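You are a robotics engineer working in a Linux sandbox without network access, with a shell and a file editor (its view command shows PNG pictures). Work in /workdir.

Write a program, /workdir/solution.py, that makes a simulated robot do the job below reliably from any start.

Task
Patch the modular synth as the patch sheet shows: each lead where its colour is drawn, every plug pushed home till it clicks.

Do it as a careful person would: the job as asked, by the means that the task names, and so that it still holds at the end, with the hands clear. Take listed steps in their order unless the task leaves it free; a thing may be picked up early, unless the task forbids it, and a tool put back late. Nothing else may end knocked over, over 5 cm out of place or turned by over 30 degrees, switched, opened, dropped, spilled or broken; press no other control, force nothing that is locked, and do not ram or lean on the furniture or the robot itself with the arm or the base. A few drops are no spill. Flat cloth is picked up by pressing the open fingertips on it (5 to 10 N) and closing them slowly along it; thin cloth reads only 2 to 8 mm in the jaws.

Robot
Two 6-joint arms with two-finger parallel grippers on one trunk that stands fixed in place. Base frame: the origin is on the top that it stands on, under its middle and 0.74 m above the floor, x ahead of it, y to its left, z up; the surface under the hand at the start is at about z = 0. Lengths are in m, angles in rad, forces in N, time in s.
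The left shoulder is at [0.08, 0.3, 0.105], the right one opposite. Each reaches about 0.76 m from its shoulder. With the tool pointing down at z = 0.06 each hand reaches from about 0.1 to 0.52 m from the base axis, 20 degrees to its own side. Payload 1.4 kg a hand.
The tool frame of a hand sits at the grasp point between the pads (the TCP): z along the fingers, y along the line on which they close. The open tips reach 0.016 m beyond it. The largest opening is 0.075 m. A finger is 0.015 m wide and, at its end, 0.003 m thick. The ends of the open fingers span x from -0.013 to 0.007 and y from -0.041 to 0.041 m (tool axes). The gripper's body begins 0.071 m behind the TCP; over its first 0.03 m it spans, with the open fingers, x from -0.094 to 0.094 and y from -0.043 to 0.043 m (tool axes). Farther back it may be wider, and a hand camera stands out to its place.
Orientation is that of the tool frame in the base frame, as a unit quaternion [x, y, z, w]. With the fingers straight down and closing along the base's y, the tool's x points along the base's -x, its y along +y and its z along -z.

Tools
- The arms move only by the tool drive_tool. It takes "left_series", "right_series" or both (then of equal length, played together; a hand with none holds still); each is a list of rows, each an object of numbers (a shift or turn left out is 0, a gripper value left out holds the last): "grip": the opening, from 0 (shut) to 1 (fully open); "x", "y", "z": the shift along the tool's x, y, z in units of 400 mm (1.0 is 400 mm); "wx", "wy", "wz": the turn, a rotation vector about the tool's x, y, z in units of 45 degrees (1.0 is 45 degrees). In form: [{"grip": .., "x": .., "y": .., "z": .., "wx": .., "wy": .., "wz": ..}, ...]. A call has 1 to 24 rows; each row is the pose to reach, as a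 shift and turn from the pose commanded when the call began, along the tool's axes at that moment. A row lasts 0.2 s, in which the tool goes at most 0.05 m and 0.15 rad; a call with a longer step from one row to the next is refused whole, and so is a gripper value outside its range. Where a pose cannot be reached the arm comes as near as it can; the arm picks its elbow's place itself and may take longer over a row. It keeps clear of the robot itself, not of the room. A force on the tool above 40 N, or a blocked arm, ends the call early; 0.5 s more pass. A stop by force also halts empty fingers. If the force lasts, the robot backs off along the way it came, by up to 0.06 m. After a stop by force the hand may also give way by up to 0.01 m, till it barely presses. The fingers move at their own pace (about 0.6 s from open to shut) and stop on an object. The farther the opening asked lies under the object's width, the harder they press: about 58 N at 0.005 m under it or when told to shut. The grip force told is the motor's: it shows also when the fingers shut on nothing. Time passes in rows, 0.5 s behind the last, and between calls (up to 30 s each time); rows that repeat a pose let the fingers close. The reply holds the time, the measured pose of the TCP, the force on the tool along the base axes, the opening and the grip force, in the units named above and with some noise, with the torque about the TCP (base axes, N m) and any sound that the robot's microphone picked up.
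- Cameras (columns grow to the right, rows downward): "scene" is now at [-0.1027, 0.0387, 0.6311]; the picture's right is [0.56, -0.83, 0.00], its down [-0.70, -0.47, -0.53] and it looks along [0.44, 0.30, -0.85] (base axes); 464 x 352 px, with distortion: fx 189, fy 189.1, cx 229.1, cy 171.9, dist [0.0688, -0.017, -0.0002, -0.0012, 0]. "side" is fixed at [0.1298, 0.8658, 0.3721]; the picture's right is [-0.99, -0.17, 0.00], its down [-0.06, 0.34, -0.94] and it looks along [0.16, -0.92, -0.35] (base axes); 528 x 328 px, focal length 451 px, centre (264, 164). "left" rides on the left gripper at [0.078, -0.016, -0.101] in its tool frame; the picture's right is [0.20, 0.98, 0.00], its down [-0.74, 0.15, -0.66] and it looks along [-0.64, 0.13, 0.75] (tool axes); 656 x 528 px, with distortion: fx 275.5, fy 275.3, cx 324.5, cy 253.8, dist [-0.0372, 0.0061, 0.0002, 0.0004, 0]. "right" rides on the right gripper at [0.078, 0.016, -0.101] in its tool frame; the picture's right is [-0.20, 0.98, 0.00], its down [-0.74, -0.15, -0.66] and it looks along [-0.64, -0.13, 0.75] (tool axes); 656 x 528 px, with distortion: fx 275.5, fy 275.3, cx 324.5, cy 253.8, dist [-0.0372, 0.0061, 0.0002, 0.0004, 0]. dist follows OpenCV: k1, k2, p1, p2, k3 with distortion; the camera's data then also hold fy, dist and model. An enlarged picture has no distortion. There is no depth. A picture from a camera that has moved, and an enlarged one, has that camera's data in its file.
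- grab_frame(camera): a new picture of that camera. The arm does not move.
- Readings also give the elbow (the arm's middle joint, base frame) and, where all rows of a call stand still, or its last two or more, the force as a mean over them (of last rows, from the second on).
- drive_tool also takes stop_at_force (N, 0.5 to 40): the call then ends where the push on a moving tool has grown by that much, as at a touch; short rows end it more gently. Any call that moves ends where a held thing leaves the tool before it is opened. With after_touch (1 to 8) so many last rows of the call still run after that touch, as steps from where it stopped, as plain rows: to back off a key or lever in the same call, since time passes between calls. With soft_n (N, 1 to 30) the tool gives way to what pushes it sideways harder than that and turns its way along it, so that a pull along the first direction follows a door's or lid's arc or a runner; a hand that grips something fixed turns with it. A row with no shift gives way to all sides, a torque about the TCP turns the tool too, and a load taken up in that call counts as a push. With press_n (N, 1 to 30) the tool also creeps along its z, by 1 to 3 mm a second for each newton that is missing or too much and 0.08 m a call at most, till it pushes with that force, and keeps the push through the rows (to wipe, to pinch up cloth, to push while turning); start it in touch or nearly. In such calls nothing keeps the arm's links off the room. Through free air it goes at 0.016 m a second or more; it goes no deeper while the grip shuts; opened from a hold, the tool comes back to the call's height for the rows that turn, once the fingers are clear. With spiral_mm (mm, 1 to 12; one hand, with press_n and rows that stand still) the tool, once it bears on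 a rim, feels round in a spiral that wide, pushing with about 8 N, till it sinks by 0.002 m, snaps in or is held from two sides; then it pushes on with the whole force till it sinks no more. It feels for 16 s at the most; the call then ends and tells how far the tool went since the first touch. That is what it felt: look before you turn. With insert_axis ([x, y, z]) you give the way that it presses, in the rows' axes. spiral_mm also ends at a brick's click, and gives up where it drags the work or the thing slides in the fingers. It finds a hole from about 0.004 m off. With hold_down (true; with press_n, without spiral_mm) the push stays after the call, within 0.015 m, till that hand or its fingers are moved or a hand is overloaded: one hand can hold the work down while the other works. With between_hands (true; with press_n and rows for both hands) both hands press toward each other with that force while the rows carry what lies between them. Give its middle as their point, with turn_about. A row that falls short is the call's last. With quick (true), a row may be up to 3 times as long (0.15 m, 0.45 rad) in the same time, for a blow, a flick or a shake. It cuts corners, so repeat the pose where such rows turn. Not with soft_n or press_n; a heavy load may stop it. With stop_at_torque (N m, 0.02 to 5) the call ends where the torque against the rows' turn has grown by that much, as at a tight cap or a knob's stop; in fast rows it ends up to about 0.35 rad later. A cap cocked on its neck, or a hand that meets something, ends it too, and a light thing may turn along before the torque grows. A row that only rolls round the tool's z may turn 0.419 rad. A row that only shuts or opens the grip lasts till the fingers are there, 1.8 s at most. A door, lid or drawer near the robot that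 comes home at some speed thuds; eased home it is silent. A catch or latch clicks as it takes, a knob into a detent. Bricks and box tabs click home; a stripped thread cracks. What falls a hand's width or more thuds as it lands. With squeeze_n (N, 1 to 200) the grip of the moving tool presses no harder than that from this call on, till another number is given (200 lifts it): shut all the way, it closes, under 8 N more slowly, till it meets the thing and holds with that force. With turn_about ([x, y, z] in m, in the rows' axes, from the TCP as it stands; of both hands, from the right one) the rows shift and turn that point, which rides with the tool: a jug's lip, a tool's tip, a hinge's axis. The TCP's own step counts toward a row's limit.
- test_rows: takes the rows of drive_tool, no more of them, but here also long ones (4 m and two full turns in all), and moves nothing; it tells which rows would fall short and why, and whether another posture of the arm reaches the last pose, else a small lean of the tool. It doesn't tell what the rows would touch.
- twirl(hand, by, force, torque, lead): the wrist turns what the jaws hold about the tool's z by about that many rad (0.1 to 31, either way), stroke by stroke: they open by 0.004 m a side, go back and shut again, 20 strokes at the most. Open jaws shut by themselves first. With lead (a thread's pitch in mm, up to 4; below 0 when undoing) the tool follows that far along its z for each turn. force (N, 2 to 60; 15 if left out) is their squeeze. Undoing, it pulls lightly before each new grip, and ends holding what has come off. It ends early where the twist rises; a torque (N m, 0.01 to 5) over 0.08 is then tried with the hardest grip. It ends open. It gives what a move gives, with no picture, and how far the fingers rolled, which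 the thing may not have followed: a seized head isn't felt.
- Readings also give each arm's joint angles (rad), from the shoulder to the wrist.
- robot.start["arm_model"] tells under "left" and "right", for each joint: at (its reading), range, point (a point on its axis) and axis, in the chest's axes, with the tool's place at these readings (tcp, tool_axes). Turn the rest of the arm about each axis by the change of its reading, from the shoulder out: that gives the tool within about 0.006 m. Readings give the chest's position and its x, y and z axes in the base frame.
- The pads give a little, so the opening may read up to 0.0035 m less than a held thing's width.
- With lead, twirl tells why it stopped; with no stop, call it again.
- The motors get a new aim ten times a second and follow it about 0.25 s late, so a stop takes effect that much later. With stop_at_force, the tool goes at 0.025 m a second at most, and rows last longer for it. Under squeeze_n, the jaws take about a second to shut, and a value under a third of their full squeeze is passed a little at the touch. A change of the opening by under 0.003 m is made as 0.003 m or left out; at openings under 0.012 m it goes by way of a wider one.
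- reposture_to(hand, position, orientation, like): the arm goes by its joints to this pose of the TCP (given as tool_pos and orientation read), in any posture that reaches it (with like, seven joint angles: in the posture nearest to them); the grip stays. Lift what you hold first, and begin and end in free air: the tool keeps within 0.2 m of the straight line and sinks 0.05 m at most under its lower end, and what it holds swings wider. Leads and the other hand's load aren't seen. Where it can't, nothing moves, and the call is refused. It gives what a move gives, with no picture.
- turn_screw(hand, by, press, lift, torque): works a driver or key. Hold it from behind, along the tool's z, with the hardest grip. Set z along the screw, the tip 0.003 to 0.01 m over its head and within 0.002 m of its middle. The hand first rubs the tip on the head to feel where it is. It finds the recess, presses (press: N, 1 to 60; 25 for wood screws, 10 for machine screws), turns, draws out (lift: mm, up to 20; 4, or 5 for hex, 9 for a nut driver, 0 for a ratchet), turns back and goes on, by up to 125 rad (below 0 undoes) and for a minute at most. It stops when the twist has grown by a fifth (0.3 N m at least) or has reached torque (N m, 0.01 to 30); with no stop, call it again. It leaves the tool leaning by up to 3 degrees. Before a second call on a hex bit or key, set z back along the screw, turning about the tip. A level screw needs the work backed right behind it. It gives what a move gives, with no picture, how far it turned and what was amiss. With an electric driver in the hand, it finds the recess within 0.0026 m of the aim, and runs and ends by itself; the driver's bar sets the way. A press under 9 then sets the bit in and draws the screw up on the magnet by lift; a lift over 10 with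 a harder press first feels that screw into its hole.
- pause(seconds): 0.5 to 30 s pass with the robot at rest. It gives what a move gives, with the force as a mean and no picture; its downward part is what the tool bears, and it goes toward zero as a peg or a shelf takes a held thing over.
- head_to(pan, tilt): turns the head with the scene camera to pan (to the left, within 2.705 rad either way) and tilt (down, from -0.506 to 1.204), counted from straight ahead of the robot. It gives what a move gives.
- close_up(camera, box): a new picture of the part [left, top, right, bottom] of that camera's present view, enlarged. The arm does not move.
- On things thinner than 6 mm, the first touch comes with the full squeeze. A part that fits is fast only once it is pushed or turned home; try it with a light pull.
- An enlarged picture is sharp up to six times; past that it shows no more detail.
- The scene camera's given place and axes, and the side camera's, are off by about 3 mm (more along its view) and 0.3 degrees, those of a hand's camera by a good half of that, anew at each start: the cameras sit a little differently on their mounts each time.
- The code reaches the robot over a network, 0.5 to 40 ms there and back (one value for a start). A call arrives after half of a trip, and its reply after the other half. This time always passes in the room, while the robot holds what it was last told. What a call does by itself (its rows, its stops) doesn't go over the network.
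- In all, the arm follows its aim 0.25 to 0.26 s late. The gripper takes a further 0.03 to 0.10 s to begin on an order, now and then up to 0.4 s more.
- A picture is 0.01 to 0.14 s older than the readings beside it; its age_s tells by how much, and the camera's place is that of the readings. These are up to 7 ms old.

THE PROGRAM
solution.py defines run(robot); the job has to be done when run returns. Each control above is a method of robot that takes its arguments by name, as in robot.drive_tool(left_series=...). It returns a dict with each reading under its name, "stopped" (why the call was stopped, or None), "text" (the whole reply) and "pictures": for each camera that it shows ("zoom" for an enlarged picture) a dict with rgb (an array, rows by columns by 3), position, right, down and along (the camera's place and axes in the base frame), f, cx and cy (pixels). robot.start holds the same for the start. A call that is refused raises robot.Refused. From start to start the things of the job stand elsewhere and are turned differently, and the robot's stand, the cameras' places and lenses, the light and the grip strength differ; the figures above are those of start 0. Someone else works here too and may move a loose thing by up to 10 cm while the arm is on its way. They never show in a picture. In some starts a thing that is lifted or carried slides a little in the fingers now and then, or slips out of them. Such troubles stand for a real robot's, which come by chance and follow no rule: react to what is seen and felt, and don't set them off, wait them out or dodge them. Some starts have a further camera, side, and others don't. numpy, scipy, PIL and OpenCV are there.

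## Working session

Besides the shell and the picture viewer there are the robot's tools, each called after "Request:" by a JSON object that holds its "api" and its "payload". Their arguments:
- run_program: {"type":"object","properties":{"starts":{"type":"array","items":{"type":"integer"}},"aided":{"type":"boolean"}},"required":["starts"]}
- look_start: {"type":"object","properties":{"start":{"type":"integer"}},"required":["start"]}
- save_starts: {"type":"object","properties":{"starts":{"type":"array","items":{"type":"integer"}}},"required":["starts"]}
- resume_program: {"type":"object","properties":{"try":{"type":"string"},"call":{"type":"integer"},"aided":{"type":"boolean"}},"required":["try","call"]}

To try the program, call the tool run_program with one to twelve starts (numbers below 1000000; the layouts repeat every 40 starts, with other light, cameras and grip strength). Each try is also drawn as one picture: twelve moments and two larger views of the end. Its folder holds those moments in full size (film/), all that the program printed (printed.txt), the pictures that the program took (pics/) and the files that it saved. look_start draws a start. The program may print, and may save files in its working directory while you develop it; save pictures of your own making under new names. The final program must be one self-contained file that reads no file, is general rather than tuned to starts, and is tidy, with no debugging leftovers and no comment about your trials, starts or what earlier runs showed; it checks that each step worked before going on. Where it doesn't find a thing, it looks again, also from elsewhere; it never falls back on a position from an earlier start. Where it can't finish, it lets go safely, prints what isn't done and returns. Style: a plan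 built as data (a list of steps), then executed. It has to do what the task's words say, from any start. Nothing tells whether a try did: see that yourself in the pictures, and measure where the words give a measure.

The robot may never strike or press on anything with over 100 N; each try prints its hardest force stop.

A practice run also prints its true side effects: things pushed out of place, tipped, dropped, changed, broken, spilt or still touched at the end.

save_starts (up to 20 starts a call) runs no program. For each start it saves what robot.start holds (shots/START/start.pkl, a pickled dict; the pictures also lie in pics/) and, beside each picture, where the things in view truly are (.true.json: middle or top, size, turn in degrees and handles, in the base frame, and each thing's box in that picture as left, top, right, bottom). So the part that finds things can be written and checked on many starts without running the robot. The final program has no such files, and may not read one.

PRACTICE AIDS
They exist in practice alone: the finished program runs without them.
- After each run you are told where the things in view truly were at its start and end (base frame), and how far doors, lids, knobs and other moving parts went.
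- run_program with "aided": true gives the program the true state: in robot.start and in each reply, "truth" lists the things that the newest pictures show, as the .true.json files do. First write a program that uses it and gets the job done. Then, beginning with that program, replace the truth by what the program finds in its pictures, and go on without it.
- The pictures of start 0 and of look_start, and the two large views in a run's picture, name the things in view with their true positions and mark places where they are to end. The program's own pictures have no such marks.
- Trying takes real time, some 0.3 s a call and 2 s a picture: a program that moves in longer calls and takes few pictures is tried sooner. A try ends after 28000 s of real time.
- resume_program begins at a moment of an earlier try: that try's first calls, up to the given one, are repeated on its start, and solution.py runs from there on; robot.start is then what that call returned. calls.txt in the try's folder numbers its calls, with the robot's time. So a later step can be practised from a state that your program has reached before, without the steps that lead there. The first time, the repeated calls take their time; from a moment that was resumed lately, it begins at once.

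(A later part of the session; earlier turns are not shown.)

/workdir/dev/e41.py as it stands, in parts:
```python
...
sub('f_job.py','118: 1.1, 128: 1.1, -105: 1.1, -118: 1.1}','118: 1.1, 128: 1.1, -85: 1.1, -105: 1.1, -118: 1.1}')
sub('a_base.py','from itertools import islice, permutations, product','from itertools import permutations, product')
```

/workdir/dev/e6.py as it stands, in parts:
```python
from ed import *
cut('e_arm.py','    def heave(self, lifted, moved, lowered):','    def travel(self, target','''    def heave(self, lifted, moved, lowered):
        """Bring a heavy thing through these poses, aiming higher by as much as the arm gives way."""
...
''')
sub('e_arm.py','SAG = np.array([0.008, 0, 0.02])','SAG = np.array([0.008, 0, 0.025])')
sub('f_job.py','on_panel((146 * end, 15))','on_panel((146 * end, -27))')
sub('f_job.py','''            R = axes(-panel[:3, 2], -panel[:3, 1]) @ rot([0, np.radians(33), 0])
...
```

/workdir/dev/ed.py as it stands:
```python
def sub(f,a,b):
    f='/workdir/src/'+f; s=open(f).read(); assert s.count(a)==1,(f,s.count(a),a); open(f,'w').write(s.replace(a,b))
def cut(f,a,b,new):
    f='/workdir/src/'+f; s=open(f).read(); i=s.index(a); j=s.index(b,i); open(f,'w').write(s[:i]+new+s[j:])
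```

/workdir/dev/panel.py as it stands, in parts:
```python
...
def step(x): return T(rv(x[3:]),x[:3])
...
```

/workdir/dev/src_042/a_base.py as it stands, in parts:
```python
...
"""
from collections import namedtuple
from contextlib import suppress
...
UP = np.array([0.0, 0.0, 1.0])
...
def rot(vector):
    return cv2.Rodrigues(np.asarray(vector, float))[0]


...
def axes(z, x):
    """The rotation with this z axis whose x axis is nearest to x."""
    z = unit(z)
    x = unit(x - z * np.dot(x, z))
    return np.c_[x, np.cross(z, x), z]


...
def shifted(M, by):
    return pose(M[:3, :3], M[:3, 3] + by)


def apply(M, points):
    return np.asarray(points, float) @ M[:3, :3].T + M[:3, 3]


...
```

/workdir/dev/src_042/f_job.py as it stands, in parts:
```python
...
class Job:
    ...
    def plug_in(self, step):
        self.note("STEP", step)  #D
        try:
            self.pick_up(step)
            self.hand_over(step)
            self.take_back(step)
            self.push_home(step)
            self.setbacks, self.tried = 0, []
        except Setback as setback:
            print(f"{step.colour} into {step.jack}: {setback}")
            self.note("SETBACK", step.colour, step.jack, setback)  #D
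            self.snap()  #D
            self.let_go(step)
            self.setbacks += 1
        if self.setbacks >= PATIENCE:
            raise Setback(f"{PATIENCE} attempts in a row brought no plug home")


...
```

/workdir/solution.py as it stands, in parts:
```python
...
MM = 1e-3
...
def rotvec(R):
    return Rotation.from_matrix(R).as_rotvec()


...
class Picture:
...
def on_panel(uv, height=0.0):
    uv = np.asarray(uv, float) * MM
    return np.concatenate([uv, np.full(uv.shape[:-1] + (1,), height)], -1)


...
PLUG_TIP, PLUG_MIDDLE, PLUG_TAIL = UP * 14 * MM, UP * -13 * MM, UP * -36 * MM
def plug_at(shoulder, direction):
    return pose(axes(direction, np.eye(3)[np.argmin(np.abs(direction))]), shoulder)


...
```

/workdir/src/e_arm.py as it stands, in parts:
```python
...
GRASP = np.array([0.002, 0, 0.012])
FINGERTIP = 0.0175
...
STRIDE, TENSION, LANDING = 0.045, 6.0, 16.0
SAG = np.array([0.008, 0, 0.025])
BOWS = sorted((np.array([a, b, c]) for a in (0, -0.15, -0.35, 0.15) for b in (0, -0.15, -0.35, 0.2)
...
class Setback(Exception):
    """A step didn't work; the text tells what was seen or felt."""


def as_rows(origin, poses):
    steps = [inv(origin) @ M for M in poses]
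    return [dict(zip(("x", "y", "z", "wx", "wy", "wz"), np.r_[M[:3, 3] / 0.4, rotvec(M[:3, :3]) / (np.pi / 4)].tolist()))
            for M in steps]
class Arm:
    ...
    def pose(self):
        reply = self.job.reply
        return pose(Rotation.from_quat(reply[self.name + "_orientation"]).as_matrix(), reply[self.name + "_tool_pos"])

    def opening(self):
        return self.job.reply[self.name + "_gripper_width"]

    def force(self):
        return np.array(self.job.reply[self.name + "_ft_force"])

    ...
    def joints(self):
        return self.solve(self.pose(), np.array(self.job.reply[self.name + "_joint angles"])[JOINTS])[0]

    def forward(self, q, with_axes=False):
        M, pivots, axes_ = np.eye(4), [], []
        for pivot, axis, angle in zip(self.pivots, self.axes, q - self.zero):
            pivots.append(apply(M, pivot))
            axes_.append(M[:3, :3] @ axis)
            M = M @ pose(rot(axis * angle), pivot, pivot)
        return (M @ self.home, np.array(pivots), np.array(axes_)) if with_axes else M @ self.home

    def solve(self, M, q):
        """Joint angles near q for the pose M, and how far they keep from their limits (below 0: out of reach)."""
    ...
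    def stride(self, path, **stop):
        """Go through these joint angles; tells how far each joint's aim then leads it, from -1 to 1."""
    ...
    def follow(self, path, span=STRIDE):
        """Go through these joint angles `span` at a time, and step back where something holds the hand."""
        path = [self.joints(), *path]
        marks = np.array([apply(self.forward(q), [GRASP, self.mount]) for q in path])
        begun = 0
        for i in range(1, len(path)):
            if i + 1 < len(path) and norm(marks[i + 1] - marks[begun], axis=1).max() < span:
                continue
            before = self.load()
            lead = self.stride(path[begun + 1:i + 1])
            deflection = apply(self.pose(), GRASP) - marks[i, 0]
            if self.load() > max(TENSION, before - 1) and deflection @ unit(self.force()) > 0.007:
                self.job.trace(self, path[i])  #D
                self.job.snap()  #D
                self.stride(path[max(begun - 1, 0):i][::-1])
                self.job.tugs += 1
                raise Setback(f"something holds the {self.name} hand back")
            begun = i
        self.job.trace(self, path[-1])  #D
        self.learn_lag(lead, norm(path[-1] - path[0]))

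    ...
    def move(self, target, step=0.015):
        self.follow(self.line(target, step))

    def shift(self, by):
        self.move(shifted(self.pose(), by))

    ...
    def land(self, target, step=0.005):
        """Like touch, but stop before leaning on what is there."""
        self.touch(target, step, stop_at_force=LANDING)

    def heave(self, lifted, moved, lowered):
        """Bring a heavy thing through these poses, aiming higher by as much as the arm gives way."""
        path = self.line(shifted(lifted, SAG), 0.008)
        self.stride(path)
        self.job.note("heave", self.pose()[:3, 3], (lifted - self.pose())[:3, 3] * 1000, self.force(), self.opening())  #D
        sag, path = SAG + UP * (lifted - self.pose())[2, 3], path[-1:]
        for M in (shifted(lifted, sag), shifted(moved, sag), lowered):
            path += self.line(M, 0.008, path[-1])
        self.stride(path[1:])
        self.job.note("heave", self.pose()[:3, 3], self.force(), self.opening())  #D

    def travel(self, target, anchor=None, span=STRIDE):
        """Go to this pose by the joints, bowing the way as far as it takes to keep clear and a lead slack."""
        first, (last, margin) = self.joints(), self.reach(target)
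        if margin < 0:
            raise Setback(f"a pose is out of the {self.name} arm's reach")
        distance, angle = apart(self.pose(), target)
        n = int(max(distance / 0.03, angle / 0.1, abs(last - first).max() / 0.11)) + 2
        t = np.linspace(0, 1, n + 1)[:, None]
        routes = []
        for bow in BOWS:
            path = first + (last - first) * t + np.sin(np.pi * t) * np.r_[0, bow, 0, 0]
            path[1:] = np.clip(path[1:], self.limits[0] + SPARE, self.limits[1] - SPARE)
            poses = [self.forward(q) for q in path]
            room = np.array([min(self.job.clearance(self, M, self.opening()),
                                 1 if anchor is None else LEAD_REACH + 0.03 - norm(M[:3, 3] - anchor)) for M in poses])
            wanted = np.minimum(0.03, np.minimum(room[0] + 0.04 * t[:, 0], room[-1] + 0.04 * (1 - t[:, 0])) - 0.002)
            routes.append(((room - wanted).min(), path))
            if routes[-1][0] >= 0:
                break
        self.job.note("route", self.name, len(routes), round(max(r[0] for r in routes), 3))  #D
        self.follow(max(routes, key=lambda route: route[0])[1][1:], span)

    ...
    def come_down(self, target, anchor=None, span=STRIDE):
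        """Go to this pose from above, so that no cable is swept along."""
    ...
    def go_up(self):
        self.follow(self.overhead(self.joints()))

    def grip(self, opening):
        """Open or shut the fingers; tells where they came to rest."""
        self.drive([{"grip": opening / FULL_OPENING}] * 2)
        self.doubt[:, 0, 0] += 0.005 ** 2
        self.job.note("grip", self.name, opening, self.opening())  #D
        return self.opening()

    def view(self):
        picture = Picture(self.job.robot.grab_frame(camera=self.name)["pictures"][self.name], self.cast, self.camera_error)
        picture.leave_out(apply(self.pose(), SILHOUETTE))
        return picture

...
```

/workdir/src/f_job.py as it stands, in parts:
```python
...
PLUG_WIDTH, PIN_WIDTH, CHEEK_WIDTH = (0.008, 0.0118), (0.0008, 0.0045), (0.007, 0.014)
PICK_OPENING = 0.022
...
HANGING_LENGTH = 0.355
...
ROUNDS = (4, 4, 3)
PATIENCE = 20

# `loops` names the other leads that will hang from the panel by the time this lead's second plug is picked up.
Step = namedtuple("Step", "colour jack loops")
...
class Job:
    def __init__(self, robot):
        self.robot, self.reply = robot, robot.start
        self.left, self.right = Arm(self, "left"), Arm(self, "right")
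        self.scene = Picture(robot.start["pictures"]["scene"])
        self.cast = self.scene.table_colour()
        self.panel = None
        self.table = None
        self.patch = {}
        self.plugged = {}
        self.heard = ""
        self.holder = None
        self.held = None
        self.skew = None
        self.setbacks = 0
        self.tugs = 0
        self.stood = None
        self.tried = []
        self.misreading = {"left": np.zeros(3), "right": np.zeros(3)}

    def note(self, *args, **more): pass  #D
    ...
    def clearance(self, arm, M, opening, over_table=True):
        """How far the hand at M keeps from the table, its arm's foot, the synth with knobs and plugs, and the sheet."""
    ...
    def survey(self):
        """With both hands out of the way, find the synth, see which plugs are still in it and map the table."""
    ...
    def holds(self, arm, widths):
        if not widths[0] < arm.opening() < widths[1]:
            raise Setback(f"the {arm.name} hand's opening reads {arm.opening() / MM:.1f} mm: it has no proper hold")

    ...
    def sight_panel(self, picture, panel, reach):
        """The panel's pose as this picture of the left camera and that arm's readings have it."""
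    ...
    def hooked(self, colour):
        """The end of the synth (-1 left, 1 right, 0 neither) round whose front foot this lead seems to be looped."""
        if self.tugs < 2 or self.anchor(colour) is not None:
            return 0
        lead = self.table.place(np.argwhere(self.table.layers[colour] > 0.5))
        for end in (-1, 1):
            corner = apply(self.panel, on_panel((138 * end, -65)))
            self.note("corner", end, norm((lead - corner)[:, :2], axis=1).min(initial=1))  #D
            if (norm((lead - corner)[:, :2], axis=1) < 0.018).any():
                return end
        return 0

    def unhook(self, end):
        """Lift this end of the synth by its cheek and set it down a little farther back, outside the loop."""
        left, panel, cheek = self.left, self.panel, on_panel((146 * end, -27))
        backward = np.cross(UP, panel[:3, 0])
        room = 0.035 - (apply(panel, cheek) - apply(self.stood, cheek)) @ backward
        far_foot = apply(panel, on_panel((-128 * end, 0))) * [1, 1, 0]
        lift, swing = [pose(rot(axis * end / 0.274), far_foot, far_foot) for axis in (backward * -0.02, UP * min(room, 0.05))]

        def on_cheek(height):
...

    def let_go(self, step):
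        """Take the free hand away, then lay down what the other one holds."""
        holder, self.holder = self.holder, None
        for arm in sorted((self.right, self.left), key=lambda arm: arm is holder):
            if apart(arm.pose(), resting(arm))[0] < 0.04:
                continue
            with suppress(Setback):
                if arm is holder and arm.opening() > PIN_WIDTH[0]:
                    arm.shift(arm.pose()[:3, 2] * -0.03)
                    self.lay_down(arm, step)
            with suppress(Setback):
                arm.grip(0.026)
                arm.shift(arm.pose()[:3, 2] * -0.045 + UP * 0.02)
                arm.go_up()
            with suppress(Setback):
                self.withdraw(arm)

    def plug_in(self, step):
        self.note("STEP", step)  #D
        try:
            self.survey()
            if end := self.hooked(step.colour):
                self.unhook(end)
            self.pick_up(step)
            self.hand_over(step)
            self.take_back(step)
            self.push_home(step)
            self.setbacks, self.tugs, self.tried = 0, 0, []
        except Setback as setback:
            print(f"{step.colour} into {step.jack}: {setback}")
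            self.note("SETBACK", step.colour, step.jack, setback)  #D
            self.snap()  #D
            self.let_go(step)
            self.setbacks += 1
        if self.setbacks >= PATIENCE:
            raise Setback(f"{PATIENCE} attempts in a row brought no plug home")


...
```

```bash
cd /workdir/dev; cp -r ../src src_050; cat > e7.py <<'EOF'
from ed import sub, cut
sub('e_arm.py', 'SAG = np.array([0.008, 0, 0.025])', 'SAG = np.array([0.008, 0, 0.02])')
cut('e_arm.py', '    def heave(self', '    def travel(self', '''    def heave(self, lifted, moved, lowered):
        """Bring a heavy thing through these poses, each joint aiming beyond its place by as much as it gives way."""
        def glide(*marks):
            legs = [np.linspace(a, b, int(abs(b - a).max() / 0.04) + 2)[1:] for a, b in zip(marks, marks[1:])]
            self.stride(np.vstack(legs))
            self.job.note("heave", self.pose()[:3, 3], self.force(), self.opening())  #D
            return marks[-1]

        aim = self.joints()
        sag = self.solve(shifted(self.pose(), SAG), aim)[0] - aim
        lifted, moved, lowered = [self.solve(M, aim)[0] for M in (lifted, moved, lowered)]
        for _ in range(3):
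            aim = glide(aim, lifted + sag)
            if self.pose()[2, 3] > self.forward(lifted)[2, 3] - 0.004:
                break
            sag += lifted - self.joints()
        glide(aim, moved + sag, lowered)

''')
sub('e_arm.py', '''    """A step didn't work; the text tells what was seen or felt."""
''', '''    """A step didn't work; the text tells what was seen or felt."""


class Snag(Setback):
    """Something, most likely a taut lead, holds a moving hand back."""
''')
sub('e_arm.py', '''                self.job.tugs += 1
                raise Setback(f"something holds''', '''                raise Snag(f"something holds''')
sub('a_base.py', 'from collections import namedtuple', 'from collections import Counter, namedtuple')
sub('f_job.py', '''        self.tugs = 0
        self.stood = None
''', '''        self.snags = Counter()
        self.heaves = 0
        self.stood = None
''')
sub('f_job.py', 'PATIENCE = 20\n', 'PATIENCE = 20\nMOST_HEAVES = 4\n')
sub('f_job.py', 'if self.tugs < 2 or self.anchor', 'if self.snags[colour] < 2 or self.anchor')
cut('f_job.py', '    def unhook(self, end):', '    def let_go(self', '''    def unhook(self, colour, end):
        """Lift this end of the synth by its cheek and set it down a little farther back, outside the loop."""
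        left, panel, cheek = self.left, self.panel, on_panel((146 * end, -25))
        backward = np.cross(UP, panel[:3, 0])
        room = min(0.05, 0.035 - (apply(panel, cheek) - apply(self.stood, cheek)) @ backward)
        far_foot = apply(panel, on_panel((-128 * end, 0))) * [1, 1, 0]
        lift, swing = [pose(rot(axis * end / 0.274), far_foot, far_foot) for axis in (backward * -0.02, UP * room)]

        def on_cheek(height):
            R = axes(-panel[:3, 2], -panel[:3, 1]) @ rot([0, np.radians(33), 0])
            return pose(R, apply(panel, cheek + UP * height), UP * FINGERTIP)

        self.note("UNHOOK", room, self.clearance(left, on_cheek(0.012), 0.022))  #D
        if self.heaves >= MOST_HEAVES:
            raise Setback("the lead stays caught under the synth")
        self.snags[colour] -= 1
        if self.clearance(left, on_cheek(0.012), PICK_OPENING) < 0:
            return
        self.heaves += 1
        left.grip(PICK_OPENING)
        left.come_down(on_cheek(0.06))
        for height in (0.03, 0.012):
            panel = self.sight_panel(left.view(), panel, 44)
            left.move(on_cheek(height), 0.01)
        panel = self.sight_panel(left.view(), panel, 20)
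        left.land(on_cheek(-0.008))
        left.grip(0)
        self.note("on cheek", picture=left.view(), panel=panel)  #D
        self.holds(left, CHEEK_WIDTH)
        left.heave(*[M @ left.pose() for M in (lift, swing @ lift, swing)])
        left.grip(PICK_OPENING)
        left.shift(panel[:3, 2] * 0.05)
        left.go_up()
        self.survey()

''')
sub('f_job.py', 'self.unhook(end)', 'self.unhook(step.colour, end)')
sub('f_job.py', 'self.setbacks, self.tugs, self.tried = 0, 0, []', 'self.setbacks, self.tried = 0, []')
sub('f_job.py', '''            self.let_go(step)
            self.setbacks += 1
''', '''            self.snags[step.colour] += isinstance(setback, Snag)
            self.setbacks += 1
            self.let_go(step)
''')
EOF
python3 e7.py; python3 build.py final; awk 'length>120{print FILENAME": "FNR": "length}' ../solution.py; grep -c "holds the .* hand back" ../runs/042_*/printed.txt ../runs/037_*/printed.txt ../runs/034_*/printed.txt | grep -v ':0'; python3 -m pyflakes ../solution.py 2>&1 | head
```

```text
../solution.py: 528: 121
../solution.py: 567: 121
../solution.py: 638: 126
../solution.py: 818: 123
../solution.py: 1230: 121
../solution.py: 1414: 121
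../runs/042_start39/printed.txt:1
../runs/042_start43/printed.txt:1
../runs/042_start54/printed.txt:1
../runs/037_start15/printed.txt:6
../runs/037_start26/printed.txt:1
../runs/037_start28/printed.txt:16
../runs/037_start33/printed.txt:1
../runs/037_start35/printed.txt:2
../runs/037_start38/printed.txt:7
../runs/034_start15/printed.txt:3
../runs/034_start17/printed.txt:2
../runs/034_start19/printed.txt:2
../runs/034_start20/printed.txt:1
../runs/034_start23/printed.txt:1
python3.13: No module named pyflakes
```

```bash
cd /workdir; for n in 528 567 638 818 1230 1414; do sed -n "${n}p" solution.py; done; wc -l solution.py; grep -n "#D\|note(\|snap(\|trace(" solution.py; python3 - <<'EOF'
import ast,re
s=open('/workdir/solution.py').read()
t=ast.parse(s)
names=set()
for n in ast.walk(t):
    if isinstance(n,(ast.FunctionDef,ast.ClassDef)): names.add(n.name)
    if isinstance(n,ast.Name) and isinstance(n.ctx,ast.Store): names.add(n.id)
    if isinstance(n,ast.Attribute) and isinstance(n.ctx,ast.Store): names.add(n.attr)
for n in sorted(names):
    if len(re.findall(r'\b'+n+r'\b',s))<2: print('unused',n)
EOF
```

```text
        pieces = [(np.bincount(ndi.label(mask, np.ones((3, 3)))[0][core]) > 10).sum() for mask in (lead, lead | bridges)]
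    return [dict(zip(("x", "y", "z", "wx", "wy", "wz"), np.r_[M[:3, 3] / 0.4, rotvec(M[:3, :3]) / (np.pi / 4)].tolist()))
            return np.r_[(apply(M, GRASP) - apply(now, GRASP)) / MM, 30 * rotvec(M[:3, :3] @ now[:3, :3].T), 6 * (angles - q)]
        picture = Picture(self.job.robot.grab_frame(camera=self.name)["pictures"][self.name], self.cast, self.camera_error)
        plugs = [plug_at(spot + heading(turn) * 0.08 + UP * HANGING_LENGTH, heading(turn)) for turn in range(0, 360, 20)]
        M = max((pose(axes(heading(turn) * slant - UP, -heading(turn)), spot + UP * 0.008, apply(self.held, PLUG_MIDDLE))
1546 solution.py
unused run
```

```bash
cd /workdir/dev; cat > e8.py <<'EOF'
from ed import sub, cut
sub('d_table.py','''        pieces = [(np.bincount(ndi.label(mask, np.ones((3, 3)))[0][core]) > 10).sum() for mask in (lead, lead | bridges)]
        return pieces[0] > pieces[1]
''','''
        def pieces(mask):
            return (np.bincount(ndi.label(mask, np.ones((3, 3)))[0][core]) > 10).sum()

        return pieces(lead) > pieces(lead | bridges)
''')
sub('e_arm.py','''    return [dict(zip(("x", "y", "z", "wx", "wy", "wz"), np.r_[M[:3, 3] / 0.4, rotvec(M[:3, :3]) / (np.pi / 4)].tolist()))
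            for M in steps]
''','''    rows = [np.r_[M[:3, 3] / 0.4, rotvec(M[:3, :3]) / (np.pi / 4)] for M in steps]
    return [dict(zip(("x", "y", "z", "wx", "wy", "wz"), row.tolist())) for row in rows]
''')
sub('e_arm.py','''            return np.r_[(apply(M, GRASP) - apply(now, GRASP)) / MM, 30 * rotvec(M[:3, :3] @ now[:3, :3].T), 6 * (angles - q)]
''','''            shift, turn = apply(M, GRASP) - apply(now, GRASP), rotvec(M[:3, :3] @ now[:3, :3].T)
            return np.r_[shift / MM, 30 * turn, 6 * (angles - q)]
''')
sub('e_arm.py','''        picture = Picture(self.job.robot.grab_frame(camera=self.name)["pictures"][self.name], self.cast, self.camera_error)
''','''        data = self.job.robot.grab_frame(camera=self.name)["pictures"][self.name]
        picture = Picture(data, self.cast, self.camera_error)
''')
sub('f_job.py','''        plugs = [plug_at(spot + heading(turn) * 0.08 + UP * HANGING_LENGTH, heading(turn)) for turn in range(0, 360, 20)]
''','''        plugs = [plug_at(spot + ahead * 0.08 + UP * HANGING_LENGTH, ahead) for ahead in map(heading, range(0, 360, 20))]
''')
sub('f_job.py','''        M = max((pose(axes(heading(turn) * slant - UP, -heading(turn)), spot + UP * 0.008, apply(self.held, PLUG_MIDDLE))
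                 for turn in range(0, 360, 20) for slant in (-0.6, 0, 0.7)), key=merit)
''','''        M = max((pose(axes(ahead * slant - UP, -ahead), spot + UP * 0.008, apply(self.held, PLUG_MIDDLE))
                 for ahead in map(heading, range(0, 360, 20)) for slant in (-0.6, 0, 0.7)), key=merit)
''')
EOF
python3 e8.py; python3 build.py final; awk 'length>120{print FILENAME": "FNR": "length}' ../solution.py; python3 -c "import ast;ast.parse(open('/workdir/solution.py').read())"; python3 build.py dev; cd ..; python3 -c "import solution"
```

```text
(no output)
```

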